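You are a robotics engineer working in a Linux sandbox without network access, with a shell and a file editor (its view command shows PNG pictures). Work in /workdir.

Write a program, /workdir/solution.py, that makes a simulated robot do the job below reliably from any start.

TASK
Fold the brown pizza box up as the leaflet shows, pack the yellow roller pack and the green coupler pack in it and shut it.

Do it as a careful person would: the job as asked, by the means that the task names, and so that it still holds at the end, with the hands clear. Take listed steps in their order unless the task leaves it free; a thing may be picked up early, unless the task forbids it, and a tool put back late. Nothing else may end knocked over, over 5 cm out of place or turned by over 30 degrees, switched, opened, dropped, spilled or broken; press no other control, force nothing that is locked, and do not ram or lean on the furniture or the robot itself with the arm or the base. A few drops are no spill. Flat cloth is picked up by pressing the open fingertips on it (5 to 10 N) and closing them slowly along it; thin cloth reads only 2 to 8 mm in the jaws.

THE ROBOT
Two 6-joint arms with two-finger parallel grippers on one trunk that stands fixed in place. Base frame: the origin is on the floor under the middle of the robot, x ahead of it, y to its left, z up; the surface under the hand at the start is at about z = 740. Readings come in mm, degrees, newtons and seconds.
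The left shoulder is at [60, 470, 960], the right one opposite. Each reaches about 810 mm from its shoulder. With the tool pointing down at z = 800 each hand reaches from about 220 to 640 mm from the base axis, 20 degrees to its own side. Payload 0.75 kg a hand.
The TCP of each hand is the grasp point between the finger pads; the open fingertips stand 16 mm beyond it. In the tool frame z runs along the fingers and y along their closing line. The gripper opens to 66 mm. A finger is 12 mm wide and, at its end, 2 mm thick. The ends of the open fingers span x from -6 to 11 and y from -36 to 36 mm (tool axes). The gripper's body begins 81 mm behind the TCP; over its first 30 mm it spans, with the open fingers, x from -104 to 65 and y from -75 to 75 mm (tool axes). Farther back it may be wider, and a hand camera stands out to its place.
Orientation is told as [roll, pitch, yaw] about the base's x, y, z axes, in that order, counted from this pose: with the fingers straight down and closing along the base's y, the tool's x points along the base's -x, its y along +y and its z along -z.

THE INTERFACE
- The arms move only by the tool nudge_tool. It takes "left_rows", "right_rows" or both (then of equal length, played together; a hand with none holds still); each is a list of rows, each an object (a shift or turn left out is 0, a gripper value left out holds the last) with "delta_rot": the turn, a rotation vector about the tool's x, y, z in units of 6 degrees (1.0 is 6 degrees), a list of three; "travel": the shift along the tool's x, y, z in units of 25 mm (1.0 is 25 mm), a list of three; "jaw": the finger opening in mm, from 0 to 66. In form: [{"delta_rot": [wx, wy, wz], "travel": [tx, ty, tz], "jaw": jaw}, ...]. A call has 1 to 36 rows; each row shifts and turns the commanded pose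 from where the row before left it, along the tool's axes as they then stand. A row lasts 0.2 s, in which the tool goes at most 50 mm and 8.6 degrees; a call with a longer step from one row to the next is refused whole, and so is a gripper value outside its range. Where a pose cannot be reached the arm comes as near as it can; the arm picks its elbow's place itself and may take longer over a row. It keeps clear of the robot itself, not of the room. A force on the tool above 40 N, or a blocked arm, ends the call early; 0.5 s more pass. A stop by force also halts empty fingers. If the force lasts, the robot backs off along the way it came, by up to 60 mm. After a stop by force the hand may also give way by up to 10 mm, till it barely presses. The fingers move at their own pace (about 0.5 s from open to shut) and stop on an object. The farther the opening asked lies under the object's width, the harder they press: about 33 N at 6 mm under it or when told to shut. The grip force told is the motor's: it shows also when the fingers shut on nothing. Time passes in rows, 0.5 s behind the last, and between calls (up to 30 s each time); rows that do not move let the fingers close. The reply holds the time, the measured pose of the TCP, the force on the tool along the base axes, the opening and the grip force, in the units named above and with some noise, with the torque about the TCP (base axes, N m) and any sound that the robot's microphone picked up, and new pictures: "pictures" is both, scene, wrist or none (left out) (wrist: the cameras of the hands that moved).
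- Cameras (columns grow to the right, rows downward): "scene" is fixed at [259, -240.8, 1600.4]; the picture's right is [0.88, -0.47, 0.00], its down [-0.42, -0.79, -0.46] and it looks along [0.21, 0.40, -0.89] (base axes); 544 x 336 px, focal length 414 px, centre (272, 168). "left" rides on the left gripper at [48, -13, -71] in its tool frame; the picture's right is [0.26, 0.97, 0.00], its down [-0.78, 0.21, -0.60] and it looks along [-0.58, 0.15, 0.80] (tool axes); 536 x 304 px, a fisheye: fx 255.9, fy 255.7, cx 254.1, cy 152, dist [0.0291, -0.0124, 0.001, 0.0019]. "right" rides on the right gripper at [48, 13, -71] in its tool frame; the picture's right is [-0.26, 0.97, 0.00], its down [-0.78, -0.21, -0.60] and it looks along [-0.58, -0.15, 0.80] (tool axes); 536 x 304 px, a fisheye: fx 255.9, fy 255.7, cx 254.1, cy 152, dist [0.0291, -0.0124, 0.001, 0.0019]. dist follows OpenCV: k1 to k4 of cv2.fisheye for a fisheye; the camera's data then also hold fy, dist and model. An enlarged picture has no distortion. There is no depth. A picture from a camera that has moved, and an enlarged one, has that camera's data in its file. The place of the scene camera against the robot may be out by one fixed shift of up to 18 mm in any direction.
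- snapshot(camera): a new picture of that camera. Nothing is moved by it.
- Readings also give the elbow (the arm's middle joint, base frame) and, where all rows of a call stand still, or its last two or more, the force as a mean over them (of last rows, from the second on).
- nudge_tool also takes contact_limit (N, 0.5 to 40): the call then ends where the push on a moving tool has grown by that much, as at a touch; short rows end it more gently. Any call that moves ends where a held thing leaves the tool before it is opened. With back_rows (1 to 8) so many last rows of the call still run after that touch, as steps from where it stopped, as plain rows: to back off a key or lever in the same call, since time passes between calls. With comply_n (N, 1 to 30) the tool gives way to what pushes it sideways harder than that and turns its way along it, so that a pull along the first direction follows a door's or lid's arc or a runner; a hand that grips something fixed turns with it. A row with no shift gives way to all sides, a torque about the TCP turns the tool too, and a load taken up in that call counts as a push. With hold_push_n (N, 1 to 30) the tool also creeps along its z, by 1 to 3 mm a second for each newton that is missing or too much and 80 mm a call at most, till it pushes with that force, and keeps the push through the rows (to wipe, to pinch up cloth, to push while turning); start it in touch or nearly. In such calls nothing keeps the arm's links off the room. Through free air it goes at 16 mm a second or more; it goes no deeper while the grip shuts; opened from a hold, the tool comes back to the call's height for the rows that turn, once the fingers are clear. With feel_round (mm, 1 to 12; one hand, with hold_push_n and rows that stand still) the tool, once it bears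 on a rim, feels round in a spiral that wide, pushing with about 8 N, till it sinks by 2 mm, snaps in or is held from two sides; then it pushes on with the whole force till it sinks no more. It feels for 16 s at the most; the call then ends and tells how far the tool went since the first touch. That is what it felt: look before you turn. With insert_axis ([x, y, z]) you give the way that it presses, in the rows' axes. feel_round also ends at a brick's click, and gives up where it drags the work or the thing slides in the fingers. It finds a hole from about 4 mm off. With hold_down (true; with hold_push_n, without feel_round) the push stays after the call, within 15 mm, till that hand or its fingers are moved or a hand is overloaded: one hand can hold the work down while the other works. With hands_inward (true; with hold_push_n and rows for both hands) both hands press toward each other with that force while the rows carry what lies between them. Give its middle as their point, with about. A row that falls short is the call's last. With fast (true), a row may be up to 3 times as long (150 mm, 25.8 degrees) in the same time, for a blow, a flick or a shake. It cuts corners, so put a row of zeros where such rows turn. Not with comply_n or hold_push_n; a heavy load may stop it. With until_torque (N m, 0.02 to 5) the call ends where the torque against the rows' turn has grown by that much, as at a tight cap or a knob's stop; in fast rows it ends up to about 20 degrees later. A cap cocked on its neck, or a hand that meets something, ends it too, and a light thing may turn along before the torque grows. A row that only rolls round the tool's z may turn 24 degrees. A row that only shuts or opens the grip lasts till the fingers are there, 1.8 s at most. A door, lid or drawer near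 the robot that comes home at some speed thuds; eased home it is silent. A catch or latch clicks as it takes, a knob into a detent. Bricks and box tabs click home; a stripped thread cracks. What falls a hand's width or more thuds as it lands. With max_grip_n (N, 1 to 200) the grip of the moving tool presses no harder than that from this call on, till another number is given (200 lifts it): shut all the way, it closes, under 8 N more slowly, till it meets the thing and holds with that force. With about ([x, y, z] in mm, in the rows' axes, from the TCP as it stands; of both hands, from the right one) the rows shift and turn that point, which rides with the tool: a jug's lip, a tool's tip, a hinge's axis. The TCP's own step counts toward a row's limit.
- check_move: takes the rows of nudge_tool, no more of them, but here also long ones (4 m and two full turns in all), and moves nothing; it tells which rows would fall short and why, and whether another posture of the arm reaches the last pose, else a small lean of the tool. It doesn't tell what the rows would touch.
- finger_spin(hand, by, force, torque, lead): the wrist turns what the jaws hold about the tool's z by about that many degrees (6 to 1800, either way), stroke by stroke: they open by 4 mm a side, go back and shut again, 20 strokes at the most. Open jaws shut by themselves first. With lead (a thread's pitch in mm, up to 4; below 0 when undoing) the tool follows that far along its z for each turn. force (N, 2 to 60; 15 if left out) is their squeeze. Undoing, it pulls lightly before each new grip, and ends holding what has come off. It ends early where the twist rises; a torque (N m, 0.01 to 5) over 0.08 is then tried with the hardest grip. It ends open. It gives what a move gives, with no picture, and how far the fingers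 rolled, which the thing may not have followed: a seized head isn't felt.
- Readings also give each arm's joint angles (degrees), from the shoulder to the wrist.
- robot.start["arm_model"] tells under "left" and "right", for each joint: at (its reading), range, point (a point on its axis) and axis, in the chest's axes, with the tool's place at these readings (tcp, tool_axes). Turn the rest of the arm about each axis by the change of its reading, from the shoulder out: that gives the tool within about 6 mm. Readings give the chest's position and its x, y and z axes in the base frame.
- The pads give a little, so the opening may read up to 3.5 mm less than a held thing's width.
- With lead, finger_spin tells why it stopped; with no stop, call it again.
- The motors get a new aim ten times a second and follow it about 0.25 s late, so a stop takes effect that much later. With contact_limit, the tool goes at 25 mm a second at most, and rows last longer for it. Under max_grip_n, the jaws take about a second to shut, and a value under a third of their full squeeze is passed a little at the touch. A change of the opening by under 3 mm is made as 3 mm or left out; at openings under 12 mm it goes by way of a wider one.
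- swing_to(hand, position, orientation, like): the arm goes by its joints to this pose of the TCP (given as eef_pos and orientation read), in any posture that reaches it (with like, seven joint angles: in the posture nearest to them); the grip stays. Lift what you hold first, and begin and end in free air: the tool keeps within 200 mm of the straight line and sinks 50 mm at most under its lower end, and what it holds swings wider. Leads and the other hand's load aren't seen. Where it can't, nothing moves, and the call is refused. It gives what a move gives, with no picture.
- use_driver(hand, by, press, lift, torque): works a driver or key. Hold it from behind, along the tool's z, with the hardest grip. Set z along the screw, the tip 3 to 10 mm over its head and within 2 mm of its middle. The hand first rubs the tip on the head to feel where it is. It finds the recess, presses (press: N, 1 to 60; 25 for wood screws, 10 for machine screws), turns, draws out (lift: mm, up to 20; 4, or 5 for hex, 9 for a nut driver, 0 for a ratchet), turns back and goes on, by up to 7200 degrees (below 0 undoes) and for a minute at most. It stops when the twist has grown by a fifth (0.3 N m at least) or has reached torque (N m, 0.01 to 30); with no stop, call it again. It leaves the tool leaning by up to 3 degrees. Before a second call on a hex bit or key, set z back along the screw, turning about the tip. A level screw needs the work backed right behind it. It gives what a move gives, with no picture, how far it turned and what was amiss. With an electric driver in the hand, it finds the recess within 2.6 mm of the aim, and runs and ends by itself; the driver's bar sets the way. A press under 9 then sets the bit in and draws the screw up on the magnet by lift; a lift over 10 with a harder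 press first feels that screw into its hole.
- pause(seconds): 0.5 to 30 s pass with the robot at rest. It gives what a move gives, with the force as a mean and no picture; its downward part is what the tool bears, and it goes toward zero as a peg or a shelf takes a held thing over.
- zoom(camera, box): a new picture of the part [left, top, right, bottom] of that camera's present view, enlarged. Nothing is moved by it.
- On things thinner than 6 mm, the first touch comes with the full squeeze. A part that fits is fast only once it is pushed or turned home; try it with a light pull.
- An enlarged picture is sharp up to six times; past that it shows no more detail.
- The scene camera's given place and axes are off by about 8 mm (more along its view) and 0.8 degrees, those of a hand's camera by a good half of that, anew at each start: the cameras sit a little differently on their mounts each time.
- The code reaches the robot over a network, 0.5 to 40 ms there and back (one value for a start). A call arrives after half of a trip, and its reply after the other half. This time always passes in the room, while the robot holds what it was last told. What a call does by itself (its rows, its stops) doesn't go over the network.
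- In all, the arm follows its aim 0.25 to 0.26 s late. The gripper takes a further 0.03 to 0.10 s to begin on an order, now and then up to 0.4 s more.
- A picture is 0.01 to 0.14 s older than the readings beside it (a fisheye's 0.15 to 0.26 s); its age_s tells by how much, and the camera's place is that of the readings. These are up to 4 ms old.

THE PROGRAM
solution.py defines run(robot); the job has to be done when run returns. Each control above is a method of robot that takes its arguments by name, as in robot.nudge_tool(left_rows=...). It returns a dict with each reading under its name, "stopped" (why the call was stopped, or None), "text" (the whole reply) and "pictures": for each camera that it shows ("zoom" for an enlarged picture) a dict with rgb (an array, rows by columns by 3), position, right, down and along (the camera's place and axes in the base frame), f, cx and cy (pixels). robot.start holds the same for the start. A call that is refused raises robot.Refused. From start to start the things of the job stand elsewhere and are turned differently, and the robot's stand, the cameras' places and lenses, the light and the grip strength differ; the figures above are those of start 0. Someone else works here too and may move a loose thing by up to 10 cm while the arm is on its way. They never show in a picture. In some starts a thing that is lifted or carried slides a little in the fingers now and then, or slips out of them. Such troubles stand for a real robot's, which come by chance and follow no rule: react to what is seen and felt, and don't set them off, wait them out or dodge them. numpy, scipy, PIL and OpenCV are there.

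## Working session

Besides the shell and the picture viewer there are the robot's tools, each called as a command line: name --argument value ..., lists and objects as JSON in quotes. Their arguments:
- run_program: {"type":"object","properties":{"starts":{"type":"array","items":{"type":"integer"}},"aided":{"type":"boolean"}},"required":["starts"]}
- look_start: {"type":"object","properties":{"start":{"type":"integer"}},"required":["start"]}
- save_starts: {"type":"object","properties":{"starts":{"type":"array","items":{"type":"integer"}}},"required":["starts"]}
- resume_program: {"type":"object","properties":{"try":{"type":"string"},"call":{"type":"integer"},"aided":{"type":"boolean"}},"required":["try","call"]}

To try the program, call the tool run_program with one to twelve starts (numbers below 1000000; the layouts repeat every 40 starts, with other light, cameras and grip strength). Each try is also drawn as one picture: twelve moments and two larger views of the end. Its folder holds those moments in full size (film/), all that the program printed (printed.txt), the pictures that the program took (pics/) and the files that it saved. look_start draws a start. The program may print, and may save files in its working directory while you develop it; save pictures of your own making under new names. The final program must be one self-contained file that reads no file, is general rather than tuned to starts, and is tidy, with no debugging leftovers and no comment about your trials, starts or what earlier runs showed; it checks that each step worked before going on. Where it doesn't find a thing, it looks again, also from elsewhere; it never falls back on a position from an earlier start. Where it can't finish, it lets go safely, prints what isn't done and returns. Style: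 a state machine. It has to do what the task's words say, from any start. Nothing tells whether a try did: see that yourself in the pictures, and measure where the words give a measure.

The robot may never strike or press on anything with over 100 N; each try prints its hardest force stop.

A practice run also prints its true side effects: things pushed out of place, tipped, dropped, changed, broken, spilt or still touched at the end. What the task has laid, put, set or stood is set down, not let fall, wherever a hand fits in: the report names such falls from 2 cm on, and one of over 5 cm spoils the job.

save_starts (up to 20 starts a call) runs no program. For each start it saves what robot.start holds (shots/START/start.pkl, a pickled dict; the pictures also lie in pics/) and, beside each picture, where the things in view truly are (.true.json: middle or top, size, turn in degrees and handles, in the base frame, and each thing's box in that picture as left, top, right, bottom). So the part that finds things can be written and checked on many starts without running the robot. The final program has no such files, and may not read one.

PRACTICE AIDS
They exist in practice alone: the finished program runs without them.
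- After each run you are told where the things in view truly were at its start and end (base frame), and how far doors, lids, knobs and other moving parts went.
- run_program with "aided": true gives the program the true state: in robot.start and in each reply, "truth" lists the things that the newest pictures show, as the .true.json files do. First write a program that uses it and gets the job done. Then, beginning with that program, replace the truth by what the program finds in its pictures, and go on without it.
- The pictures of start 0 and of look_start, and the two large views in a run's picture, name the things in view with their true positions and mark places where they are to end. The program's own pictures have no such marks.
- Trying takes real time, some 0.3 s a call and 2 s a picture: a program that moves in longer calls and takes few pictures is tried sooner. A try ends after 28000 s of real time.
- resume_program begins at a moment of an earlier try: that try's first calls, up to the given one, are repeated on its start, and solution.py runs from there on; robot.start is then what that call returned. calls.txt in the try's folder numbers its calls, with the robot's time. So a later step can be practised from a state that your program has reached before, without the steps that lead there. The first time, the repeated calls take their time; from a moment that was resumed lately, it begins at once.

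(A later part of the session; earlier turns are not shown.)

```bash
cd /workdir; grep -n "^class \|^def \|    def " src/*.py | head -300
```

```text
src/a_geom.py:23:class Failure(Exception):
src/a_geom.py:29:def sin(angle):
src/a_geom.py:33:def cos(angle):
src/a_geom.py:37:def unit(v):
src/a_geom.py:41:def shift(x=0.0, y=0.0, z=0.0):
src/a_geom.py:47:def turn(axis, angle):
src/a_geom.py:56:def twist(v):
src/a_geom.py:61:def untwist(pose):
src/a_geom.py:65:def invert(pose):
src/a_geom.py:69:def apply(pose, points):
src/a_geom.py:73:def blend(a, b, share):
src/a_geom.py:77:def steps(a, b, size):
src/a_geom.py:82:def block(xs, ys, zs):
src/a_geom.py:86:def frame_at(x, y, yaw, z=TABLE):
src/a_geom.py:93:def leaning(toward, lean, yaw):
src/b_arm.py:19:def stretch(q):
src/b_arm.py:24:def friction(q):
src/b_arm.py:29:def sag(q):
src/b_arm.py:33:def tip(y=0.0):
src/b_arm.py:38:def tool_at(point, attitude, y=0.0):
src/b_arm.py:43:class Arm:
src/b_arm.py:46:    def __init__(self, link, name):
src/b_arm.py:63:    def chain(self, q):
src/b_arm.py:72:    def forward(self, q):
src/b_arm.py:75:    def inverse(self, poses):
src/b_arm.py:94:    def strain(self, poses):
src/b_arm.py:102:    def leverage(self, q):
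src/b_arm.py:109:    def lag(self, at=0.0):
src/b_arm.py:113:    def softness(self, at=0.0):
src/b_arm.py:119:    def reading(self):
src/b_arm.py:123:    def joints(self):
src/b_arm.py:129:    def pose(self):
src/b_arm.py:132:    def eye(self, pose):
src/b_arm.py:135:    def goal(self):
src/b_arm.py:138:    def gap(self):
src/b_arm.py:141:    def resting(self):
src/b_arm.py:144:    def limbs(self):
src/b_arm.py:154:    def anchor(self, pose):
src/b_arm.py:162:    def slacken(self):
src/b_arm.py:167:    def feed(self, q):
src/b_arm.py:174:    def meet(self, force, point):
src/b_arm.py:182:    def follow(self, path, push=(0, 0, 0), at=0.0, rest=0, **options):
src/b_arm.py:199:    def move(self, way, mm=10.0, degrees=4.0, push=(0, 0, 0), **options):
src/b_arm.py:213:    def grip(self, jaw, rows=3, **options):
src/b_arm.py:216:    def settle(self, tolerance=1.0, tries=2):
src/b_arm.py:229:    def touch_down(self, pose, push, at=0.0):
src/b_arm.py:238:    def bear_down(self, push, aside):
src/b_arm.py:244:    def raised(self, q, height):
src/b_arm.py:254:    def route(self, start, end, height):
src/b_arm.py:265:    def travel(self, path, jaw=OPEN):
src/b_arm.py:269:    def go(self, pose, height):
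src/b_arm.py:273:class Link:
src/b_arm.py:276:    def __init__(self, robot):
src/b_arm.py:280:    def call(self, control, **arguments):
src/b_arm.py:290:    def send(self, targets, **options):
src/c_card.py:13:def mirrored(half):
src/c_card.py:17:def blank():
src/c_card.py:46:def rim_samples():
src/c_card.py:61:def fine_outline(outline):
src/c_card.py:68:def panel_mask(outline):
src/c_card.py:73:def face_samples(number):
src/c_card.py:87:class Box:
src/c_card.py:92:    def __init__(self, values=None):
src/c_card.py:96:    def __getitem__(self, name):
src/c_card.py:99:    def placed(self, x, y, yaw):
src/c_card.py:102:    def folded(self, angles):
src/c_card.py:105:    def frame(self):
src/c_card.py:108:    def slope(self):
src/c_card.py:112:    def distance(self, other):
src/c_card.py:118:    def local(self):
src/c_card.py:129:    def cloud(self):
src/c_card.py:134:    def skeleton(self):
src/c_card.py:138:    def panels(self):
src/c_card.py:141:    def outlines(self):
src/c_card.py:144:    def rim(self, eye):
src/c_card.py:153:    def first_hit(self, eye, points):
src/c_card.py:169:class Pack:
src/c_card.py:175:    def __init__(self, name, place):
src/c_card.py:179:    def frame(self):
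src/c_card.py:182:    def corners(self):
src/c_card.py:185:    def outlines(self):
src/c_card.py:188:    def lies_in(self, box):
src/d_see.py:5:def sample(image, pixels):
src/d_see.py:11:def steepest_fall(image, pixels, normals, reach, usable=None):
src/d_see.py:27:class View:
src/d_see.py:30:    def __init__(self, picture, blind=None, doubt=(1.0, 0.2)):
src/d_see.py:42:    def project(self, points, pose=None):
src/d_see.py:53:    def rays(self, stride):
src/d_see.py:59:    def normals(self, points, along, outward, pose=None):
src/d_see.py:66:    def draw(self, outlines, pose=None):
src/d_see.py:73:    def classify(self, card=None):
src/d_see.py:97:    def pick_out(self, name, grey):
src/d_see.py:113:    def overlap(self, outlines, pose=None):
src/d_see.py:116:    def find_rim(self, box, pose, reach):
src/d_see.py:135:def descend(score, spreads, rounds=3):
src/d_see.py:146:def refine(box, spreads, views, start, reaches):
src/d_see.py:155:    def state(x):
src/d_see.py:159:    def misses(x, matches):
src/d_see.py:180:def locate_camera(view, box, search):
src/d_see.py:185:    def score(turns):
src/d_see.py:196:def finger_edges(gap):
src/d_see.py:208:def match_fingers(view, brightness, told, gap):
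src/d_see.py:224:        def misses(v):
src/d_see.py:231:def hidden_by_fingers(brightness):
src/d_see.py:238:def find_shape(views, shapes, middle, height, reach, cell, size, least=-1.0):
src/d_see.py:260:def find_box(views, box, reach, turns):
src/d_see.py:270:def find_pack(views, name, middle, reach):
src/e_sight.py:8:def hidden(eye, rays, spheres):
src/e_sight.py:14:class Sight:
src/e_sight.py:19:    def __init__(self, link, arms):
src/e_sight.py:28:    def rest_pose(self, arm):
src/e_sight.py:49:    def correction(self, name):
src/e_sight.py:56:    def placed(self, view, name):
src/e_sight.py:69:    def overview(self):
src/e_sight.py:72:    def close_up(self, name, points, margin=15):
src/e_sight.py:88:    def from_hand(self, arm):
src/e_sight.py:93:    def viewpoints(self, arm, box, count):
src/e_sight.py:125:    def lookouts(y):
src/e_sight.py:129:    def survey(self, arm, box, count=10):
src/e_sight.py:139:    def fit_arms(self, box, sightings, fingers):
src/e_sight.py:141:        def misses(x):
src/e_sight.py:157:    def calibrate(self, box, shots):
src/e_sight.py:186:    def align(self, name, box):
src/e_sight.py:195:    def note_backdrop(self, name, box):
src/e_sight.py:206:def track(guesses, spreads, views):
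src/e_sight.py:213:    def score(box, change):
src/e_sight.py:225:def fit_pack(pack, views):
src/e_sight.py:227:    def shapes(change):
src/f_moves.py:5:def faces(corners):
src/f_moves.py:17:def outside(planes, points):
src/f_moves.py:22:def from_fingers(points, gap):
src/f_moves.py:26:def from_body(points):
src/f_moves.py:30:def hand_points(gap):
src/f_moves.py:35:def standing(point, attitude, y=0.0):
src/f_moves.py:40:def touching(box, panel, spot, attitude, gap, y):
src/f_moves.py:59:def springs_to(angle):
src/f_moves.py:64:def shapes(box, creases, stations, size):
src/f_moves.py:74:def rising(box, creases, stations, size):
src/f_moves.py:80:class Move:
src/f_moves.py:94:    def __init__(self, keys):
src/f_moves.py:99:    def checks(self):
src/f_moves.py:104:    def poses(self):
src/f_moves.py:109:    def points(self):
src/f_moves.py:117:    def crowding(self):
src/f_moves.py:127:    def resembles(self, other):
src/f_moves.py:130:    def outcome(self, box):
src/f_moves.py:134:    def outcomes(self, box):
src/f_moves.py:139:class Prop(Move):
src/f_moves.py:142:    def __init__(self, box, spot, heading, lean):
src/f_moves.py:150:    def on_floor(cls, box):
src/f_moves.py:161:    def on_wall(cls, box, roll, flip):
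src/f_moves.py:168:    def all(cls, box):
src/f_moves.py:172:class Pluck(Move):
src/f_moves.py:178:    def __init__(self, box, spot, heading, lean, pull):
src/f_moves.py:189:    def all(cls, box, snag):
src/f_moves.py:198:class Lift(Move):
src/f_moves.py:207:    def __init__(self, chain, edge, depth, roll, way, along, rock, flip, keep=1.0):
src/f_moves.py:212:        def attitude(lean, yaw, roll=self.ROLL):
src/f_moves.py:216:        def under_edge(box):
src/f_moves.py:255:    def outcome(self, box):
src/f_moves.py:261:    def wall(cls, box, name, angle):
src/f_moves.py:266:    def front(cls, box):
src/f_moves.py:272:    def lid(cls, box):
src/f_moves.py:279:class Curl(Move):
src/f_moves.py:287:    def __init__(self, way, lean, flip):
src/f_moves.py:314:    def attitude(self, roll):
src/f_moves.py:319:    def all(cls, box):
src/f_moves.py:324:    def locked(box):
src/f_moves.py:327:    def outcomes(self, box):
src/f_moves.py:332:class Carry(Move):
src/f_moves.py:335:    def __init__(self, box, panel, spot, heading, flip, way, back, touches=(), gap=50.0):
src/f_moves.py:347:    def wall(cls, box, side):
src/f_moves.py:354:    def ear(cls, box, name, more):
src/f_moves.py:367:    def wing(cls, box, name, angle):
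src/f_moves.py:378:    def flap(cls, box, angle):
src/f_moves.py:388:class Shut(Move):
src/f_moves.py:394:    def __init__(self, way, flip):
src/f_moves.py:409:    def leg(self, start, end):
src/f_moves.py:414:    def all(cls, box):
src/f_moves.py:420:    def outcome(self, box):
src/f_moves.py:424:class Tuck(Move):
src/f_moves.py:429:    def __init__(self, way, roll, flip, depth=30):
src/f_moves.py:437:    def holds(cls, box):
src/f_moves.py:447:class Squeeze(Move):
src/f_moves.py:452:    def __init__(self, wing, down, over, along, lean, flip):
src/f_moves.py:458:        def key(box, roll, gap, away=0.0):
src/f_moves.py:478:    def all(cls, box, name, angle):
src/f_moves.py:483:    def outcome(self, box):
src/f_moves.py:487:class Fetch(Move):
src/f_moves.py:492:    def __init__(self, box, frame, gap, lean, flip):
src/f_moves.py:500:    def pick(cls, box, pack, lean, flip):
src/f_moves.py:505:    def puts(cls, box, pack, lean, flip):
src/g_room.py:5:def carried(frames, points):
src/g_room.py:10:class Room:
src/g_room.py:17:    def __init__(self, box, views):
src/g_room.py:38:    def grown(self, grid, margin):
src/g_room.py:42:    def find_snag(self, card, cloth):
src/g_room.py:52:    def mosaic(self, views, grey):
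src/g_room.py:63:    def leaflet(self, whiteness, clear):
src/g_room.py:81:    def at(self, grid, points):
src/g_room.py:85:    def hits(self, points, margin):
src/g_room.py:91:    def crowding(self, points):
src/h_plan.py:5:def frames_of(places):
src/h_plan.py:12:class Planner:
src/h_plan.py:18:    def __init__(self, arms, room):
src/h_plan.py:21:    def other(self, arm):
src/h_plan.py:24:    def rate_move(self, arm, move, frames):
src/h_plan.py:36:    def rate(self, arm, moves, frames):
src/h_plan.py:40:    def pairing(work, hold, side):
src/h_plan.py:53:    def places(self, box, grid):
src/h_plan.py:55:        def hits(places, margin):
src/h_plan.py:70:    def plan(self, box, works, holds, patience=0.0, arms=None):
src/h_plan.py:86:    def improve(self, best, arm, works, holds, places, detours, pairs):
src/h_plan.py:106:    def shifting(self, box, place):
src/h_plan.py:121:    def fetching(self, box, pack):
src/h_plan.py:133:    def clearance(self, arm, box, path, gap):
src/h_plan.py:146:    def route(self, arm, box, pose, gap):
src/i_hands.py:5:class Hands:
src/i_hands.py:8:    def __init__(self, robot):
src/i_hands.py:17:    def look(self, outcomes=(), creases=(), reach=110):
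src/i_hands.py:33:    def way(self, move):
src/i_hands.py:36:    def toward(self, direction):
src/i_hands.py:40:    def travel(self, arm, pose, gap=OPEN):
src/i_hands.py:43:    def hover(self, arm, move):
src/i_hands.py:55:    def come(self, arm, move):
src/i_hands.py:61:    def park(self, arm):
src/i_hands.py:66:    def withdraw(self, arm):
src/i_hands.py:84:    def nudge(self, arm, by):
src/i_hands.py:89:    def play(self, arm, move, first, last, push=(0, 0, 0), **options):
src/i_hands.py:96:    def insist(self, arm, move, most, at, stride=4, dwell=5, waits=0, **options):
src/i_hands.py:101:        def push(key):
src/i_hands.py:104:        def adapt(key):
src/i_hands.py:124:    def press(self, arm, prop, push):
src/i_hands.py:131:    def clasp(self, arm, move):
src/i_hands.py:139:    def relocate(self, place):
src/i_hands.py:160:    def arrange(self, works, holds, arms=None):
src/i_hands.py:170:    def step(self, works, holds, act, creases=()):
src/i_hands.py:190:    def pluck(self, arm, move, hold):
src/i_hands.py:203:    def catch(self, arm, move):
src/i_hands.py:219:    def lift(self, arm, move):
src/i_hands.py:230:    def carry(self, arm, move):
src/i_hands.py:239:    def curl(self, arm, move):
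src/i_hands.py:241:        def astride(gap, roll, depth=0.0):
src/i_hands.py:262:    def squeeze(self, arm, move):
src/i_hands.py:274:    def shut(self, arm, move, tuck):
src/i_hands.py:276:        def push(start, end, most, dwell):
src/i_hands.py:298:    def pack_view(self, name, arm=None):
src/i_hands.py:303:    def search(self, name):
src/i_hands.py:320:    def inspect(self, arm, pack):
src/i_hands.py:332:    def approach(self, arm, pack, choice):
src/i_hands.py:350:    def pick(self, arm, pack, move):
src/i_hands.py:362:    def put(self, arm, pack, move):
src/j_job.py:5:def note(*words):
src/j_job.py:9:class Job(Hands):
src/j_job.py:16:    def __init__(self, robot):
src/j_job.py:24:    def next_state(self):
src/j_job.py:26:        def short(kind, least):
src/j_job.py:60:    def run(self):
src/j_job.py:76:    def recover(self):
src/j_job.py:87:    def find_blank(self):
src/j_job.py:97:    def prepare(self):
src/j_job.py:115:    def free_blank(self):
src/j_job.py:124:    def raise_wall(self, *names):
src/j_job.py:128:    def fold_ear(self, *names):
src/j_job.py:132:    def raise_front(self):
src/j_job.py:135:    def curl_front(self):
src/j_job.py:139:    def seat_tabs(self):
src/j_job.py:151:    def raise_lid(self):
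src/j_job.py:157:    def refold_ear(self):
src/j_job.py:160:    def bend_wing(self, *names):
src/j_job.py:164:    def press_wing(self, *names):
src/j_job.py:168:    def bend_flap(self):
src/j_job.py:171:    def stow(self, name):
src/j_job.py:189:    def shut_lid(self):
src/j_job.py:193:def run(robot):
```

```bash
cd /workdir; cat src/j_job.py; sed -n 1,300p src/i_hands.py
```

```text
# ---------------------------------------------------------------- the job

def note(*words):
    pass


class Job(Hands):
    """The state machine: each state does one step of the leaflet, and what is seen after it picks the next state."""

    TRIES = 7
    STAGES = ("finding the blank", "raising the side walls and their ears", "rolling the front wall over",
              "folding the lid's wings and flap", "packing the packs", "shutting the lid")

    def __init__(self, robot):
        super().__init__(robot)
        self.tries = Counter()
        self.seated = False     # whether the front wall has been pressed down since it was rolled over
        self.jamming = []       # ears that keep the back wall from rising
        self.sighted = None     # a pack that, seen from close by, has to be taken another way than was planned
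        self.packed = []

    def next_state(self):
        """The stage that the job is in, and the state to go to with what it works on; None when all is done."""
        def short(kind, least):
            return [name for name in CREASES if name.endswith(kind) and box[name] < least]

        box = self.box
        if self.planner is None:
            return 0, self.prepare
        if self.planner.room.snag is not None and self.tries[0, self.free_blank] < 4:
            return 0, self.free_blank
        if box["inner"] < 80:
            if short("wall", 83):
                return 1, self.raise_wall, *short("wall", 83)
            if short("ear", 70):
                return 1, self.fold_ear, *short("ear", 70)
            return 2, self.raise_front if box["front"] < 40 else self.curl_front
        if not (self.seated and self.link.clicks):
            return 2, self.curl_front if self.seated else self.seat_tabs
        if box.slope() > 170:
            return None
        if self.jamming:
            return 3, self.refold_ear
        pressed = Counter(move.creases[0] for move in self.done if isinstance(move, Squeeze))
        if (slack := [name for name in short("wing", 85) if pressed[name] < 3]) and not short("wing", 52):
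            return 3, self.press_wing, *slack
        if box.slope() < 36 or box["back"] < 22 and box["flap"] < 50:
            return 3, self.raise_lid
        if short("wing", 52):
            return 3, self.bend_wing, *short("wing", 52)
        if box["flap"] < 50:
            return 3, self.bend_flap
        for name in Pack.SIZES:
            if name not in self.packed:
                return 4, self.stow, name
        return 5, self.shut_lid

    def run(self):
        while (state := self.next_state()) is not None:
            stage, action, *names = state
            self.tries[state] += 1
            if self.tries[state] > self.TRIES:
                print("Not done:", ", ".join(self.STAGES[stage:]))
                return
            note("state", self, state)
            try:
                action(*names)
            except (Failure, ValueError) as trouble:
                print(f"While {self.STAGES[stage]}: {trouble}")
                note("trouble", self, trouble)
                self.recover()
        print("The box is folded, packed and shut.")

    def recover(self):
        """Bring both hands to rest, and see where the box is."""
        if self.planner is not None:
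            for arm in self.arms:
                with suppress(Failure):
                    self.withdraw(arm)
            with suppress(Failure, ValueError):
                self.look()

    # ------------------------------------------------------------ the states

    def find_blank(self):
        """The flat blank's rough place: from the scene camera, else from the hands."""
        anywhere = Box().placed(380, 110, 0)
        box, score = find_box([self.sight.overview()], anywhere, 250, 46)
        if score < 0.3:
            box, score = find_box([self.sight.from_hand(arm) for arm in self.arms], anywhere, 250, 46)
        if score < 0.3:
            raise Failure("the blank is nowhere to be seen")
        return box

    def prepare(self):
        """Find the blank, calibrate the arms and cameras on it, and map the table around it."""
        for arm in self.arms:
            arm.go(arm.rest, 270)
            arm.anchor(arm.rest)
        rough = self.find_blank()
        shots = {arm.name: self.sight.survey(arm, rough) for arm in self.arms}
        if self.find_blank().distance(rough) > 14:
            raise Failure("the blank was moved while the hands looked at it")
        self.box, agreeing = self.sight.calibrate(rough, shots)
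        fitting = [self.sight.align(name, self.box) for name in self.sight.lenses]
        note("prepared", self, agreeing, fitting, shots)
        if agreeing < 6 or min(fitting) < 30:
            raise Failure("the pictures of the blank do not agree")
        for name in self.sight.lenses:
            self.sight.note_backdrop(name, self.box)
        self.planner = Planner(self.arms, Room(self.box, [view for arm in self.arms for _, view in shots[arm.name]]))

    def free_blank(self):
        """Pull off the cloth that is caught on the blank; then the table is mapped anew."""
        arm, move, hold = self.arrange(Pluck.all(self.box, self.planner.room.snag), Prop.on_floor(self.box))
        try:
            self.pluck(arm, move, hold)
        finally:
            self.recover()
            self.planner = None

    def raise_wall(self, *names):
        works = [move for name in names for move in Lift.wall(self.box, name, 156 if self.box[name] < 60 else 164)]
        self.step(works, Prop.on_floor(self.box), self.lift)

    def fold_ear(self, *names):
        works = [move for name in names for move in Carry.ear(self.box, name, 0 if self.box[name] < 50 else 6)]
        self.step(works, Prop.on_floor(self.box), self.carry)

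    def raise_front(self):
        self.step(Lift.front(self.box), Prop.on_floor(self.box), self.lift)

    def curl_front(self):
        self.seated = False
        self.step(Curl.all(self.box), Prop.on_floor(self.box), self.curl)

    def seat_tabs(self):
        """Press on the top of the double wall, so that its tabs go all the way home."""
        arm, prop, _ = self.arrange([Prop.on_wall(self.box, *choice) for choice in product((0, 12, 24), (-1, 1))], [])
        if self.hover(arm, prop):
            self.press(arm, prop, 25)
            self.link.call("pause", seconds=1)
            self.seated = True
            self.withdraw(arm)
            if self.link.clicks:
                self.box = Curl.locked(self.box)
            self.look()

    def raise_lid(self):
        """Raise the back wall by the lid. Where only the lid bends, the back ears are in the way."""
        self.step(Lift.lid(self.box), Prop.all(self.box), self.lift)
        if self.box["back"] < 22 and self.box["lid"] > 14:
            self.jamming = [name for name in CREASES if name.endswith("back ear")]

    def refold_ear(self):
        self.step(Carry.ear(self.box, self.jamming.pop(), 6), Prop.all(self.box), self.carry)

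    def bend_wing(self, *names):
        works = [move for name in names for move in Carry.wing(self.box, name, 125)]
        self.step(works, Prop.all(self.box), self.carry, ("back", "lid"))

    def press_wing(self, *names):
        works = [move for name in names for move in Squeeze.all(self.box, name, 161 if self.box[name] < 78 else 167)]
        self.step(works, Prop.all(self.box), self.squeeze, ("back", "lid"))

    def bend_flap(self):
        self.step(Carry.flap(self.box, 115), Prop.all(self.box), self.carry, ("back", "lid"))

    def stow(self, name):
        """Find a pack, take it and set it down in the box."""
        pack, self.sighted = self.sighted or self.search(name), None
        arm, puts = self.planner.fetching(self.box, pack)
        _, put, _ = self.arrange(puts, [], [arm])
        pack, pick = self.approach(arm, pack, put.choice)
        if pick is None:
            self.sighted = pack
            self.withdraw(arm)
            return
        self.pick(arm, pack, pick)
        self.look()
        pack = self.put(arm, pack, put)
        self.withdraw(arm)
        self.look()
        if pack.lies_in(self.box):
            self.packed.append(name)

    def shut_lid(self):
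        self.step(Shut.all(self.box), Tuck.holds(self.box), self.shut)


def run(robot):
    Job(robot).run()


# ---------------------------------------------------------------- doing

class Hands:
    """The two hands at work on the box, and what is known of the box."""

    def __init__(self, robot):
        self.link = Link(robot)
        self.arms = self.link.arms
        self.sight = Sight(self.link, self.arms)
        self.planner = self.box = None
        self.done = []      # the moves made so far; another one is preferred where a step has to be repeated

    # ------------------------------------------------------------ looking

    def look(self, outcomes=(), creases=(), reach=110):
        """Bring the box's place up to date, and some creases, which are either as they were or as in an outcome."""
        guesses = [*outcomes, self.box]
        points = np.vstack([outline for box in guesses for outline in box.outlines()])
        cameras = ["scene"] + [arm.name for arm in self.arms if arm.resting()]
        views = [self.sight.close_up(name, points, 10) for name in cameras]
        if reach:
            guesses += [find_box(views, box, reach, 20)[0] for box in guesses]
        creeping = dict.fromkeys(("back", "lid"), 2.0) if self.box.slope() > 15 else {}
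        seen = track(guesses, {"x": 3.0, "y": 3.0, "yaw": 1.5, **creeping, **dict.fromkeys(creases, 9.0)}, views)
        note("before", self)
        self.box = seen if len(views) == 3 or creases else self.box.placed(*seen.place)
        note("look", self, views, outcomes[0] if outcomes else None, creases, reach)

    # ------------------------------------------------------------ coming and going

    def way(self, move):
        return [(self.box.frame() @ pose, gap) for pose, gap, _ in move.keys]

    def toward(self, direction):
        """A direction of the box frame in the base frame."""
        return np.asarray(direction, float) @ self.box.frame()[:3, :3].T

    def travel(self, arm, pose, gap=OPEN):
        arm.travel(self.planner.route(arm, self.box, pose, gap), gap)

    def hover(self, arm, move):
        """Take a hand to a move's first key; tells whether the box is still where it was."""
        before = self.box
        self.travel(arm, *self.way(move)[0])
        self.look()
        if self.box.distance(before) < 12:
            self.box = before
            return True
        self.park(arm)
        self.look()
        return False

    def come(self, arm, move):
        """Take a hand to a move's second key."""
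        self.travel(arm, *self.way(move)[0])
        self.play(arm, move, 1, 1, mm=14)
        arm.settle(2.0)

    def park(self, arm):
        if not arm.resting():
            self.travel(arm, arm.rest)
        arm.anchor(arm.command if arm.known else arm.rest)

    def withdraw(self, arm):
        """Let go of whatever a hand holds or presses on, draw it back along its fingers and park it."""
        if arm.resting():
            return None if arm.known else self.park(arm)
        if arm.jaw < 1 and arm.gap() > 35:
            with suppress(Failure):
                arm.move(shift(z=TABLE + 6 - apply(arm.goal(), tip())[2]) @ arm.goal(), mm=5, contact_limit=10)
        with suppress(Failure):
            arm.move(arm.goal(), max_grip_n=200)
        with suppress(Failure):
            if arm.jaw < 30:
                arm.grip(max(34, arm.gap() + 9))
        with suppress(Failure):
            start = shift(z=10) @ arm.goal()
            backs = [start @ shift(z=-back) for back in (0, 20, 40, 60)]
            arm.move([pose for pose in backs if np.isfinite(arm.inverse(pose)).all()], mm=15)
        self.park(arm)

    def nudge(self, arm, by):
        """Stop pushing, and move a hand by a step of the box frame."""
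        arm.move(arm.goal())
        arm.move(shift(*self.toward(by)) @ arm.goal())

    def play(self, arm, move, first, last, push=(0, 0, 0), **options):
        """Go through a move's keys from one to another, with one push or one for each key of the move."""
        way, push = self.way(move), np.broadcast_to(push, (len(move.keys), 3))
        numbers = np.linspace(first, last, abs(last - first) + 1).round().astype(int)
        arm.move([way[k] for k in numbers], push=push[numbers], **options)
        note("play", self, arm, move, last)

    def insist(self, arm, move, most, at, stride=4, dwell=5, waits=0, **options):
        """Go through a move's keys and dwell at the last, pushing as much more as it takes to keep up with them.

        Where the fingertip falls far behind on the way, the keys wait for it, so many times at the most.
        """
        def push(key):
            return self.toward(move.forces[key] + more * move.onward[key])

        def adapt(key):
            onward = self.toward(move.onward[key])
            return np.clip(more + 0.7 * (arm.lag(at) @ onward) / (onward @ arm.softness(at) @ onward), -3, most)

        way, more = self.way(move), 0.0
        last, ends = len(way) - 1, np.array([apply(pose, tip(at)) for pose, _ in way])
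        for start in [*range(2, last + 1, stride)] + [last] * dwell:
            part = range(start, min(last + 1, start + stride))
            arm.move([way[k] for k in part], push=[push(k) for k in part], at=at, rest=2 * (start == last), **options)
            note("insist", self, arm, move, part[-1], more)
            while waits and part[-1] < last and arm.lag(at) @ self.toward(move.onward[start]) > 10:
                reached = 2 + np.linalg.norm(ends[2:] - apply(arm.pose(), tip(at)), axis=1).argmin()
                more, waits = adapt(reached), waits - 1
                arm.drag = np.tanh((arm.aim - arm.joints()) / 0.3)
                arm.move([arm.goal()] * 2, push=push(reached), at=at, rest=1)
                note("wait", self, arm, move, reached, more)
            more = adapt(part[-1])

    # ------------------------------------------------------------ holding and moving the box

    def press(self, arm, prop, push):
        """Put a hovering hand's fingertips down and press; returns the shift to where they meet the card."""
        level = arm.touch_down(self.way(prop)[1][0], 8)
        arm.bear_down(push, self.toward(prop.bias))
        note("pressed", self, arm, level[2, 3])
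        return level

    def clasp(self, arm, move):
        """Shut the jaws on the panel that they stand astride."""
        arm.move((self.way(move)[2][0], 34.0), mm=6, rest=1)
        arm.grip(0, rows=6)
        note("gripped", self, arm)
        if not 0.8 < arm.gap() < 8:
            raise Failure(f"the jaws missed the {move.touches[0]}")

    def relocate(self, place):
        """Take the box toward a place: by a side wall if one stands, else by sliding it under the fingertips."""
        arm, move, places = self.planner.shifting(self.box, place)
        note("shift", self, arm, move, places)
        if not self.hover(arm, move):
            return
        way = [frame @ move.keys[-1][0] for frame in frames_of([self.box.place, *places[1:]])]
        if isinstance(move, Prop):
            level, run = self.press(arm, move, 15), (way[-1] - way[0])[:3, 3]
            arm.move(list(level @ way), mm=8, degrees=2.5, push=15 * (0.5 * run / max(10, np.linalg.norm(run)) - Z), rest=1)
        else:
            self.play(arm, move, 1, 1, mm=14)
            arm.settle(2.0)
            self.clasp(arm, move)
            arm.move([shift(z=2) @ pose for pose in way] + way[-1:], mm=10, degrees=3, rest=1)
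            arm.settle(2.0)
        note("shifted", self, arm)
        self.box = self.box.placed(*places[-1])
        self.withdraw(arm)
        self.look()

    def arrange(self, works, holds, arms=None):
        """Get the box to where one of some moves can be done, with the holder over it: the arm, move and hold."""
        for patience in range(0, 64, 8):
            place, arm, work, hold = self.planner.plan(self.box, works, holds, patience, arms)
            if place is not None:
                self.relocate(place)
            elif hold is None or self.hover(self.planner.other(arm), hold):
                return arm, work, hold
        raise Failure("the box does not get to where the hands reach it")

    def step(self, works, holds, act, creases=()):
        """Do one of some moves while the other hand holds the box, and look at what came of it."""
        for work in works:
            work.cost += 8 * sum(map(work.resembles, self.done))
        arm, work, hold = self.arrange(works, holds)
        holder = self.planner.other(arm)
        self.done.append(work)
        try:
            self.press(holder, hold, hold.push)
            self.look(reach=0)
            arm.holder = holder
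            act(arm, work, *hold.later)
        finally:
            arm.holder = None
            self.withdraw(arm)
            self.withdraw(holder)
            outcomes = work.outcomes(self.box) if work.creases else []
            changed = [name for name in CREASES if outcomes and outcomes[0][name] != self.box[name]]
            self.look(outcomes, list(dict.fromkeys((*work.creases, *creases, *changed))))

    def pluck(self, arm, move, hold):
        """Pinch up the cloth, hold the blank, pull as hard as it takes to part them, and lay the cloth down again."""
        self.travel(arm, *self.way(move)[0])
        self.press(arm, move, 8)
        arm.move([(arm.goal(), gap) for gap in np.linspace(move.GAP, 0, 14)], push=-6 * Z)
        arm.grip(0, rows=4)
        arm.move(self.way(move)[2])
        self.press(self.planner.other(arm), hold, 17)
        self.insist(arm, move, 14, 0.0, stride=1, dwell=3, waits=6, mm=5)
        arm.move([self.way(move)[-7], self.box.frame() @ move.laying])

    # ------------------------------------------------------------ folding

    def catch(self, arm, move):
        """Put the fingertip on the table, push it against the edge and rock it in under."""
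        at, inward = move.flip * OPEN / 2, self.toward(-move.outward)
        self.travel(arm, *self.way(move)[0])
        level = arm.touch_down(self.way(move)[1][0], 6, at)
        note("down", self, arm, level[2, 3])
        rocking = list(level @ self.box.frame() @ move.rocking)
        arm.move(rocking[0], mm=2, push=9 * inward - 5 * Z, at=at, rest=1)
        arm.move(rocking[1:3], degrees=2.5, push=11 * inward - 4 * Z, at=at)
        note("rock", self, arm)
        given = np.clip(-arm.lag(at) @ inward, -2, 7) * inward
        self.box = self.box.placed(*self.box.place + given)
        arm.move(shift(*given) @ rocking[3], degrees=2.5, push=11 * inward - 3 * Z, at=at)
        arm.move(shift(*given) @ rocking[4], mm=1.5, push=9 * inward, at=at)
        note("up", self, arm)

    def lift(self, arm, move):
        """Raise a panel from below, hold it beyond its place, and follow it back as it springs."""
        (self.catch if move.lying else self.come)(arm, move)
        self.insist(arm, move, 12, move.flip * OPEN / 2, waits=4, mm=6)
        rest = sum(move.outcome(self.box)[name] for name in move.creases) - 5
        angles = [sum(box[name] for name in move.creases) for _, _, box in move.keys]
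        key = max([2] + [k for k, angle in enumerate(angles) if angle < rest])
        self.play(arm, move, len(angles) - 1, key, mm=12, degrees=6)
        along = self.toward(move.outcome(self.box).local[move.creases[-1]][:3, :3] @ move.outward)
        arm.move(shift(*45 * along) @ arm.goal(), mm=12)

    def carry(self, arm, move):
        """Grip a panel, hold it beyond its place and bring it back."""
        self.come(arm, move)
        self.clasp(arm, move)
        self.play(arm, move, 2, move.peak, mm=12, degrees=6)
        self.link.call("pause", seconds=4)
        note("dwelt", self, arm)
        self.play(arm, move, move.peak + 1, len(move.keys) - 1, mm=12, degrees=6)

    def curl(self, arm, move):
        """Roll the inner wall over the ears, shut the jaws on the double wall and draw its tabs down into the floor."""
        def astride(gap, roll, depth=0.0):
            return self.box.frame() @ tool_at(outer - depth * Z, move.attitude(roll), move.flip * gap / 2)

        clicks, (pose, width, _) = self.link.clicks, move.keys[-1]
        outer = np.r_[apply(pose, tip(move.flip * width / 2))[:2], 10.0]
        self.come(arm, move)
        self.insist(arm, move, 12, -move.flip * OPEN / 4, stride=2, dwell=2, mm=7)
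        for gap, roll, jaw in ((27, 6, 23), (23, 3, 17), (18, 0, 12), (13, -3, 5), (9.7, -3, 0), (9.7, 0, 0)):
            arm.move((astride(gap, roll), jaw), rest=1)
            note("closing", self, arm)
        arm.grip(0, rows=5, max_grip_n=7)
        for depth, push in ((2, 5), (4, 10), (5, 15)):
            arm.move(astride(9.7, 0, depth), push=-push * Z, rest=1)
            note("drag", self, arm)
        arm.move(arm.goal(), rest=2, max_grip_n=200)
        arm.grip(30)
        if self.link.clicks > clicks:
            self.box, move.creases = move.locked(self.box), ()
        else:
            self.play(arm, move, len(move.keys) - 1, len(move.keys) // 2)

    def squeeze(self, arm, move):
        """Pin the lid on the table and press a wing down onto it for a while."""
        last, at = len(move.keys) - 1, -move.flip * OPEN / 3
        self.come(arm, move)
        self.play(arm, move, 2, move.pinned, push=-2 * Z, at=at, mm=12)
        self.play(arm, move, move.pinned, move.pinned, push=-12 * Z, at=at, rest=2)
        self.play(arm, move, move.pinned + 1, last, push=-15 * Z, at=at, rest=2, degrees=3)
        self.link.call("pause", seconds=4)
        note("dwelt", self, arm)
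        self.play(arm, move, last, move.pinned, push=-12 * Z, at=at, degrees=6)
        self.play(arm, move, move.pinned, 1, mm=14)

    def shut(self, arm, move, tuck):
        """One hand pushes the lid over and home; the holder lets go half way, and steers the flap in."""
        def push(start, end, most, dwell):
            self.insist(arm, move.leg(start, end), most, move.at, stride=2, dwell=dwell, mm=5)

        tucker, last, inward = self.planner.other(arm), len(tuck.keys) - 1, self.toward(4 * Y)
        self.come(arm, move)
        self.insist(arm, move, 3, move.at, dwell=1, mm=8)
        arm.holder = None
        self.nudge(tucker, (0, -25, 12))
        self.play(tucker, tuck, 0, 0, mm=14)
        tucker.settle(1.5)
        push(48, 67, 3, 1)
        self.play(tucker, tuck, 1, last - 2, push=np.outer(np.linspace(0, 1, last + 1), inward), mm=5, rest=1)
        for key, start in ((last - 1, 67), (last, 71)):
            self.play(tucker, tuck, key, key, push=inward, mm=5)
            push(start, start + 4, 4, 0)
        push(75, 79, 4, 1)
        self.nudge(tucker, (0, -45, 15))
        push(79, 89, 9, 3)
        self.nudge(arm, (0, 6, 4))

    # ------------------------------------------------------------ packing

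    def pack_view(self, name, arm=None):
        view = self.sight.from_hand(arm) if arm else self.sight.overview()
        view.pick_out(name, self.sight.greys[arm.name if arm else "scene"])
```

```bash
cd /workdir; sed -n 1,168p src/c_card.py; sed -n 30,280p src/f_moves.py
```

```text
# ---------------------------------------------------------------- the blank

CARD = 3.0
SIDE, FRONT, EAR, WING, LID, FLAP = 91.5, 81.6, 78.15, 86.9, 134.7, 288.0     # creases, from the floor's middle
TOP, INNER, INNER_EDGE = 134.6, 141.3, 193.0
WALL, WING_WIDTH, FLAP_LENGTH = 53.4, 45.4, 45.6
CREASE_MOMENT = 220.0       # N mm, about what a long crease takes once it yields
SIDES = (("far", 1), ("near", -1))


def mirrored(half):
    return half + [(-x, y) for x, y in reversed(half)]


def blank():
    """name: (parent, the crease's outward direction, its distance, the outline as it lies flat)."""
    panels = {
        "floor": (None, None, 0, mirrored([(SIDE, -FRONT), (SIDE, FRONT)])),
        "front": ("floor", -Y, FRONT, mirrored([(92.7, -FRONT), (92.7, -TOP)])),
        "top": ("front", -Y, TOP, mirrored([(89.2, -TOP), (88.9, -INNER)])),
        "inner": ("top", -Y, INNER, mirrored([(88.9, -INNER), (86.1, -193), (68, -193), (66, -195.9),
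                                              (34.5, -195.9), (32.5, -193)])),
        "back": ("floor", Y, FRONT, mirrored([(92.7, FRONT), (92.7, LID)])),
        "lid": ("back", Y, LID, mirrored([(87.4, LID), (87.4, FLAP)])),
        "flap": ("lid", Y, FLAP, mirrored([(82.7, FLAP), (70.7, 333.6)])),
    }
    wall = [(SIDE, -EAR), (144.9, -EAR), (144.9, EAR), (SIDE, EAR)]
    ear = [(94.7, EAR), (142.9, EAR), (143, 118.3), (132.9, 138.5), (94.7, 138.5)]
    wing = [(WING, 141.1), (96.3, 143.3), (105.7, 149.6), (114.9, 159.8), (123.7, 173.7), (132.4, 191),
            (132.3, 264.4), (WING, 282.2)]
    for side, s in SIDES:
        panels[side + " wall"] = ("floor", s * X, SIDE, [(s * x, y) for x, y in wall])
        panels[side + " wing"] = ("lid", s * X, WING, [(s * x, y) for x, y in wing])
        for end, e in (("front", -1), ("back", 1)):
            panels[f"{side} {end} ear"] = (side + " wall", e * Y, EAR, [(s * x, e * y) for x, y in ear])
    return panels


PANELS = blank()
CREASES = list(PANELS)[1:]
OUTLINES = [np.array(panel[3], np.float32) for panel in PANELS.values()]


def rim_samples():
    """Points along the panels' outlines: the panel's number, the point and the outward direction."""
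    owners, points, outward = [], [], []
    for number, outline in enumerate(OUTLINES):
        sense = np.sign(cv2.contourArea(outline, oriented=True))
        for a, b in zip(outline, np.roll(outline, -1, axis=0)):
            length = np.linalg.norm(b - a)
            count = int((length - 2) / 6)
            for k in range(count):
                owners.append(number)
                points.append([*(a + unit(b - a) * (2 + (k + 0.5) / count * (length - 4))), 0])
                outward.append(sense * np.cross([*unit(b - a), 0], Z))
    return np.array(owners), np.array(points), np.array(outward)


def fine_outline(outline):
    """An outline with corners every 20 mm, so that it stays true in a fisheye."""
    pairs = zip(outline, np.roll(outline, -1, axis=0))
    points = np.vstack([np.linspace(a, b, int(np.linalg.norm(b - a) / 20) + 1, endpoint=False) for a, b in pairs])
    return np.c_[points, np.zeros(len(points))]


def panel_mask(outline):
    """A panel drawn at two pixels a millimetre, with the origin at pixel (400, 400)."""
    return cv2.fillPoly(np.zeros((1100, 800), np.uint8), [np.round(outline * 2 + 400).astype(np.int32)], 1) > 0


def face_samples(number):
    """Points all over a panel, its rim included."""
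    grid = np.mgrid[-144:145:9, -198:340:9, 0:1].reshape(3, -1).T
    inside = PANEL_MASKS[number][grid[:, 1] * 2 + 400, grid[:, 0] * 2 + 400]
    return np.vstack([grid[inside], RIM_POINT[RIM_OWNER == number], FINE_OUTLINES[number]])


RIM_OWNER, RIM_POINT, RIM_OUTWARD = rim_samples()
FINE_OUTLINES = [fine_outline(outline) for outline in OUTLINES]
PANEL_MASKS = [panel_mask(outline) for outline in OUTLINES]
FACES = {name: face_samples(number) for number, name in enumerate(PANELS)}
FACE_OWNER = np.repeat(list(FACES), [len(face) for face in FACES.values()])


class Box:
    """Where the blank lies and how far each crease is folded."""

    NAMES = ["x", "y", "yaw"] + CREASES

    def __init__(self, values=None):
        self.values = np.zeros(len(self.NAMES)) if values is None else np.array(values, float)
        self.place = self.values[:3]

    def __getitem__(self, name):
        return self.values[self.NAMES.index(name)]

    def placed(self, x, y, yaw):
        return Box([x, y, yaw, *self.values[3:]])

    def folded(self, angles):
        return Box([angles.get(name, value) for name, value in zip(self.NAMES, self.values)])

    def frame(self):
        return frame_at(*self.place)

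    def slope(self):
        """How far the lid is turned from lying open."""
        return self["back"] + self["lid"]

    def distance(self, other):
        """How far the floor's corners are from those of another box, at the most."""
        corners = FINE_OUTLINES[0]
        return np.linalg.norm(apply(self.frame(), corners) - apply(other.frame(), corners), axis=1).max()

    @cached_property
    def local(self):
        """For each panel, the pose in the box frame that takes its flat outline to the middle of its thickness."""
        poses = {"floor": shift(z=CARD / 2)}
        for name, angle in zip(CREASES, self.values[3:]):
            parent, outward, distance, _ = PANELS[name]
            fold = turn((outward[1], -outward[0], 0), angle)
            fold[:3, 3] = distance * (outward - fold[:3, :3] @ outward)
            poses[name] = poses[parent] @ fold
        return poses

    @cached_property
    def cloud(self):
        """Points all over the card, in the box frame."""
        return np.vstack([apply(self.local[name], face) for name, face in FACES.items()])

    @cached_property
    def skeleton(self):
        """Points along the panels' outlines, in the box frame."""
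        return np.vstack([apply(pose, outline) for pose, outline in zip(self.local.values(), FINE_OUTLINES)])

    def panels(self):
        return self.frame() @ np.array(list(self.local.values()))

    def outlines(self):
        return [apply(pose, outline) for pose, outline in zip(self.panels(), FINE_OUTLINES)]

    def rim(self, eye):
        """The rim samples on the faces that are turned toward an eye, and their outward directions."""
        poses = self.panels()
        facing = np.sign(np.einsum("ij,ij->i", eye - poses[:, :3, 3], poses[:, :3, 2]))
        local = RIM_POINT + np.outer(facing[RIM_OWNER], Z * CARD / 2)
        turns = poses[RIM_OWNER, :3, :3]
        return (np.einsum("nij,nj->ni", turns, local) + poses[RIM_OWNER, :3, 3],
                np.einsum("nij,nj->ni", turns, RIM_OUTWARD))

    def first_hit(self, eye, points):
        """How far behind each point the ray from an eye first meets another panel than the point's own."""
        length = np.linalg.norm(points - eye, axis=1)
        nearest = np.full(len(points), np.inf)
        for number, (pose, mask) in enumerate(zip(self.panels(), PANEL_MASKS)):
            start = apply(invert(pose), eye)
            rays = (points - eye) @ pose[:3, :3]
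            share = (np.sign(start[2]) * CARD / 2 - start[2]) / (rays[:, 2] + 1e-9)
            cell = np.clip((start[:2] + share[:, None] * rays[:, :2]) * 2 + 400.5, 0, [799, 1099]).astype(int)
            hit = mask[cell[:, 1], cell[:, 0]] & (share > 0) & (RIM_OWNER != number)
            nearest[hit] = np.minimum(nearest[hit], (share[hit] - 1) * length[hit])
        return nearest


# ---------------------------------------------------------------- the packs

def hand_points(gap):
    finger = np.vstack([FINGER, (FINGER[:4] + FINGER[4:8]) / 2]) + Y * gap / 2
    return np.vstack([BODY_POINTS, finger, finger * [1, -1, 1]])


def standing(point, attitude, y=0.0):
    """The tool pose in which the lower corner of tip(y) is at the height of a point, and its middle over it."""
    return tool_at(np.asarray(point) + Z * TIP_HALF * abs(attitude[2, 0]), attitude, y)


def touching(box, panel, spot, attitude, gap, y):
    """The tool pose in which the finger at y just touches a panel's outer face, with its end over a spot."""
    pose = box.local[panel]
    normal = -pose[:3, 2]
    across = abs(normal @ attitude[:3, 0]) * TIP_HALF + CARD / 2
    start = tool_at(apply(pose, spot) + across * normal, attitude, y)
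    face = apply(invert(start) @ pose, FACES[panel] - Z * CARD / 2)
    backs = np.arange(0.0, 45, 1.5)
    points = face - backs[:, None, None] * (normal @ attitude[:3, :3])
    inside = (from_fingers(points, gap) < 0) & (points[..., 1] * y >= 0)
    back = backs[inside.any(axis=1)].max(initial=-1.0) + 1.0
    return shift(*back * normal) @ start, back


# ---------------------------------------------------------------- moves, in the box frame

FRONT_CHAIN, BACK_CHAIN = ("front", "top", "inner"), ("back", "lid", "flap")


def springs_to(angle):
    """Where a crease stays after it has been held at an angle for a while."""
    return max(0.0, 0.63 * angle - 5.5)


def shapes(box, creases, stations, size):
    """The box at small steps along stations, each a row of angles for some creases."""
    rows = [np.array(stations[0], float)]
    for station in stations[1:]:
        start = rows[-1]
        count = int(np.ceil(abs(station - start).sum() / size))
        rows += [start + (station - start) * (k + 1) / count for k in range(count)]
    return [box.folded(dict(zip(creases, row))) for row in rows]


def rising(box, creases, stations, size):
    """The box at small steps from its present shape along stations, with no crease opened on the way."""
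    present = [box[name] for name in creases]
    return shapes(box, creases, [present] + [np.maximum(present, station) for station in stations], size)


class Move:
    """One way for a hand to do something: keys of (tool pose, opening, shape of the box), the first in free air."""

    touches = ()        # the panels that the fingers may touch
    creases = ()        # the creases that the move is to fold
    footing = ()        # points that have to be over the table
    pushes = None       # a point and a direction, where the move pushes the blank along the table
    rocking = ()        # poses between the second key and the third
    later = ()          # moves that the same hand goes on with
    bias = (0, 0, 0)    # how far a pressing hand aims aside; on the front wall, this keeps the box from tipping
    lowest = -99.0      # how low the hand has to keep clear of the room
    peak = -1           # the key at which the move turns back
    cost = 0.0

    def __init__(self, keys):
        self.keys = keys
        self.peak %= len(keys)

    @cached_property
    def checks(self):
        rocked = [(pose, *self.keys[1][1:]) for pose in self.rocking[2:4]]
        return self.keys[:2] + rocked + self.keys[self.peak:1:-max(1, self.peak // 6)][::-1]

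    @cached_property
    def poses(self):
        poses = [pose for pose, _, _ in self.keys]
        return np.array(poses[:2] + list(self.rocking) + poses[2:6] + poses[6:-1:2] + poses[-1:])

    @cached_property
    def points(self):
        """Where the hand and the card that it moves get to."""
        start = self.keys[0][2].skeleton
        cards = [box.skeleton[np.linalg.norm(box.skeleton - start, axis=1) > 12] for _, _, box in self.checks]
        points = np.vstack([apply(pose, hand_points(gap)) for pose, gap, _ in self.checks] + cards)
        return points[points[:, 2] > self.lowest]

    @cached_property
    def crowding(self):
        """A cost for coming near the table, or near card that is not to be touched."""
        least = min(apply(pose, BODY_POINTS)[:, 2].min() for pose, _, _ in self.checks) - 6
        for pose, gap, box in self.checks:
            raised = box.cloud[:, 2] > 6
            points = apply(invert(pose), box.cloud[raised])
            others = points[~np.isin(FACE_OWNER[raised], self.touches)]
            least = min(least, from_body(points).min(initial=99) - 2, from_fingers(others, gap).min(initial=99))
        return 2 * max(0.0, 13 - least) if least > 3 else np.inf

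    def resembles(self, other):
        return self.touches == other.touches and np.linalg.norm(untwist(invert(self.keys[1][0]) @ other.keys[1][0])) < 12

    def outcome(self, box):
        """The shape that a box is expected to keep after the move."""
        return box.folded({name: max(box[name], springs_to(self.keys[self.peak][2][name])) for name in self.creases})

    def outcomes(self, box):
        """All shapes that a box may well keep after the move."""
        return [self.outcome(box)]


class Prop(Move):
    """Both open fingertips pressed on the floor or on the finished front wall, to hold the blank or to slide it."""

    def __init__(self, box, spot, heading, lean):
        self.spot = np.array(spot, float)
        attitude = turn(Z, heading) @ turn(Y, lean) @ DOWN
        self.footing = [self.spot + s * attitude[:3, 1] * OPEN / 2 for s in (-1, 1)]
        self.push, self.cost = 20.0, abs(lean) / 12
        super().__init__([(standing(self.spot + height * Z, attitude), OPEN, box) for height in (70, 1)])

    @classmethod
    def on_floor(cls, box):
        """Props on the floor, and at a higher cost on the flat panels next to it."""
        low = -(INNER_EDGE if max(abs(box[name]) for name in FRONT_CHAIN) < 3 else FRONT)
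        high = FLAP if max(abs(box["back"]), abs(box["lid"])) < 3 else FRONT
        choices = product((-40, 0, 40), (-150, -108, -55, -25, 25, 55, 85, 120), range(0, 360, 30), (0, 18, -18, 32, -32))
        props = [cls(box, (x, y, CARD), heading, lean) for x, y, heading, lean in choices if low < y < high]
        for prop in props:
            prop.cost += max(0.0, min(abs(y) for _, y, _ in prop.footing) - FRONT + 20) / 3
        return [prop for prop in props if all(abs(x) < SIDE - 12 and low + 8 < y < high - 8 for x, y, _ in prop.footing)]

    @classmethod
    def on_wall(cls, box, roll, flip):
        prop = cls(box, (0, -79 + TIP_HALF * cos(roll) * np.sign(roll), 56.5), 90 * flip, -flip * roll)
        prop.touches, prop.push = (*FRONT_CHAIN, "far front ear", "near front ear"), 13.0
        prop.cost, prop.bias = 2 + max(0, roll - 30) / 4, (0, 4, 0)
        return prop

    @classmethod
    def all(cls, box):
        return cls.on_floor(box) + [cls.on_wall(box, *choice) for choice in product((20, 30, 40, 50), (-1, 1))]


class Pluck(Move):
    """The jaws pinch up the cloth where it is caught on the card, and pull it up and over the rest of it."""

    lowest = 60.0
    GAP = 44.0

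    def __init__(self, box, spot, heading, lean, pull):
        attitude, away = turn(Z, heading) @ turn(Y, lean) @ DOWN, apply(turn(Z, pull), X)
        self.pushes, self.cost = (spot, away), abs(lean) / 6 + 12 * abs(away @ attitude[:3, 1])
        keys = [(standing(spot + height * Z, attitude), self.GAP, box) for height in (70, 1)]
        for length in range(0, 81, 8):
            keys.append((standing(spot + length * away + min(42, 18 + length) * Z, attitude), 0.0, box))
        self.laying = standing(spot + 28 * away + 14 * Z, attitude)
        self.forces, self.onward = [0 * Z] * len(keys), [away] * len(keys)
        super().__init__(keys)

    @classmethod
    def all(cls, box, snag):
        """Pinches across the strip of cloth that leads from the first point of a snag toward the second."""
        end, further = apply(invert(box.frame()), np.c_[snag, (TABLE + 2,) * 2])
        along = unit(further - end)
        heading = np.arctan2(along[1], along[0]) / RAD
        return [cls(box, end + 12 * along, heading + flip, lean, heading + aside)
                for flip, lean, aside in product((0, 180), (0, -15, 15), range(-45, 46, 15))]


class Lift(Move):
    """The outer pad takes a lying panel by its edge and raises it, with the chain of panels that it ends.

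    With one corner of the fingertip pressed against the edge, the finger rocks over onto its other corner.
    That lifts the edge by a few millimetres, enough for the second corner to turn in under it.
    """

    ROLL, YAW = -8.0, 10.0

    def __init__(self, chain, edge, depth, roll, way, along, rock, flip, keep=1.0):
        outward = PANELS[chain[-1]][1]
        axis = np.cross(outward, Z)
        self.flip, self.touches, self.creases = flip, chain, chain

        def attitude(lean, yaw, roll=self.ROLL):
            heading = np.arctan2(-outward[0], outward[1]) / RAD + 90 * (1 - flip)
            return turn(Z, yaw) @ turn(axis, roll) @ turn(outward, lean) @ turn(Z, heading) @ DOWN

        def under_edge(box):
            """The fingertip's place, the last panel's slope, the tool's roll and the way that the edge goes."""
            slope = sum(box[name] for name in chain)
            corner = apply(box.local[chain[-1]], edge * outward + along * abs(axis) - Z * CARD / 2)
            rolled = np.interp(max(slope, 0.6 * corner[2]), (10, 35), (self.ROLL, roll))
            pad = max(slope, 85 + rolled)
            under = max(np.interp(slope, (0, 77), (4, depth)), 0 if self.lying else 14)
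            point = corner - under * (cos(pad) * outward + sin(pad) * Z)
            point[2] = max(point[2], 0 if self.lying else 2)
            return point, slope, rolled, unit(np.cross(axis, corner - PANELS[chain[0]][2] * outward))

        self.lying = apply(way[0].local[chain[-1]], edge * outward)[2] < 13
        start, _, rolled, _ = under_edge(way[0])
        self.outward, self.pushes = outward, (start, outward)
        yaw = self.YAW * np.sign(rock)
        if self.lying:
            start[2] = 0
            self.footing = [start - 2 * outward, start + 14 * outward]
            down = standing(start + 7 * outward, attitude(0, yaw), flip * OPEN / 2)
            self.rocking = [standing(start + height * Z, attitude(*turns), flip * OPEN / 2) for height, *turns in
                            ((0, 0, yaw), (0, rock / 2, yaw), (0, rock, yaw), (0, rock, -yaw / 2), (6, rock, -yaw / 2))]
        else:
            down = standing(start + 12 * outward, attitude(keep * rock, 0, rolled), flip * OPEN / 2)
        keys = [(shift(*10 * outward + 60 * Z) @ down, OPEN, way[0]), (down, OPEN, way[0])]
        self.forces, self.onward = [0 * Z, 0 * Z], [Z, Z]
        for box in way:
            point, slope, rolled, onward = under_edge(box)
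            if self.lying and point[2] < 7:
                continue
            gap = np.interp(slope, (25, 75), (OPEN, max(30, depth + 12)))
            early = np.interp(point[2], (10, 35), (1, 0)) if self.lying and slope < 90 else 0.0
            turned = attitude(rock * (keep + early * (1 - keep)), -early * yaw / 2, rolled)
            keys.append((standing(point, turned, flip * gap / 2), gap, box))
            needed = CREASE_MOMENT / (edge - PANELS[chain[0]][2]) * min(1.0, box[chain[0]] / 14)
            hugging = max(np.interp(point[2], (8, 20, 45), (9, 4, 0)) * (slope < 90), np.interp(slope, (20, 55), (5, 0)))
            self.forces.append(needed * onward + hugging * np.cross(axis, onward))
            self.onward.append(onward)
        super().__init__(keys)

    def outcome(self, box):
        """The ears of a side wall meet the flat card on the way, and are bent outward."""
        ears = [name for name in CREASES if PANELS[name][0] == self.creases[-1] and name.endswith("ear")]
        return super().outcome(box).folded(dict.fromkeys(ears, -35))

    @classmethod
    def wall(cls, box, name, angle):
        way = rising(box, [name], [[angle]], 6)
        return [cls([name], SIDE + WALL, 12, -8, way, *choice) for choice in product((-55, -20, 20, 55), (-28, 28), (-1, 1))]

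    @classmethod
    def front(cls, box):
        way = rising(box, FRONT_CHAIN, [(14, 12, 11), (30, 17, 13), (95, 17, 13)], 6)
        return [cls(FRONT_CHAIN, INNER_EDGE, 4, -25, way, *choice)
                for choice in product((-15, 15), (-28, 28), (-1, 1), (0, 0.4))]

    @classmethod
    def lid(cls, box):
        """The finger reaches far down: the more the lid's crease gives, the nearer the edge comes to the hinge."""
        way = rising(box, BACK_CHAIN, [(8, 7, 1), (17, 14, 3), (90, 15, 3), (90, 35, 3)], 3)
        return [cls(BACK_CHAIN, FLAP + FLAP_LENGTH, 38, -20, way, *choice)
                for choice in product((-35, 0, 35), (-28, 28), (-1, 1), (0, 0.6))]


class Curl(Move):
    """The inner finger wipes the inner wall over and down, while the outer one keeps the front wall upright.
```

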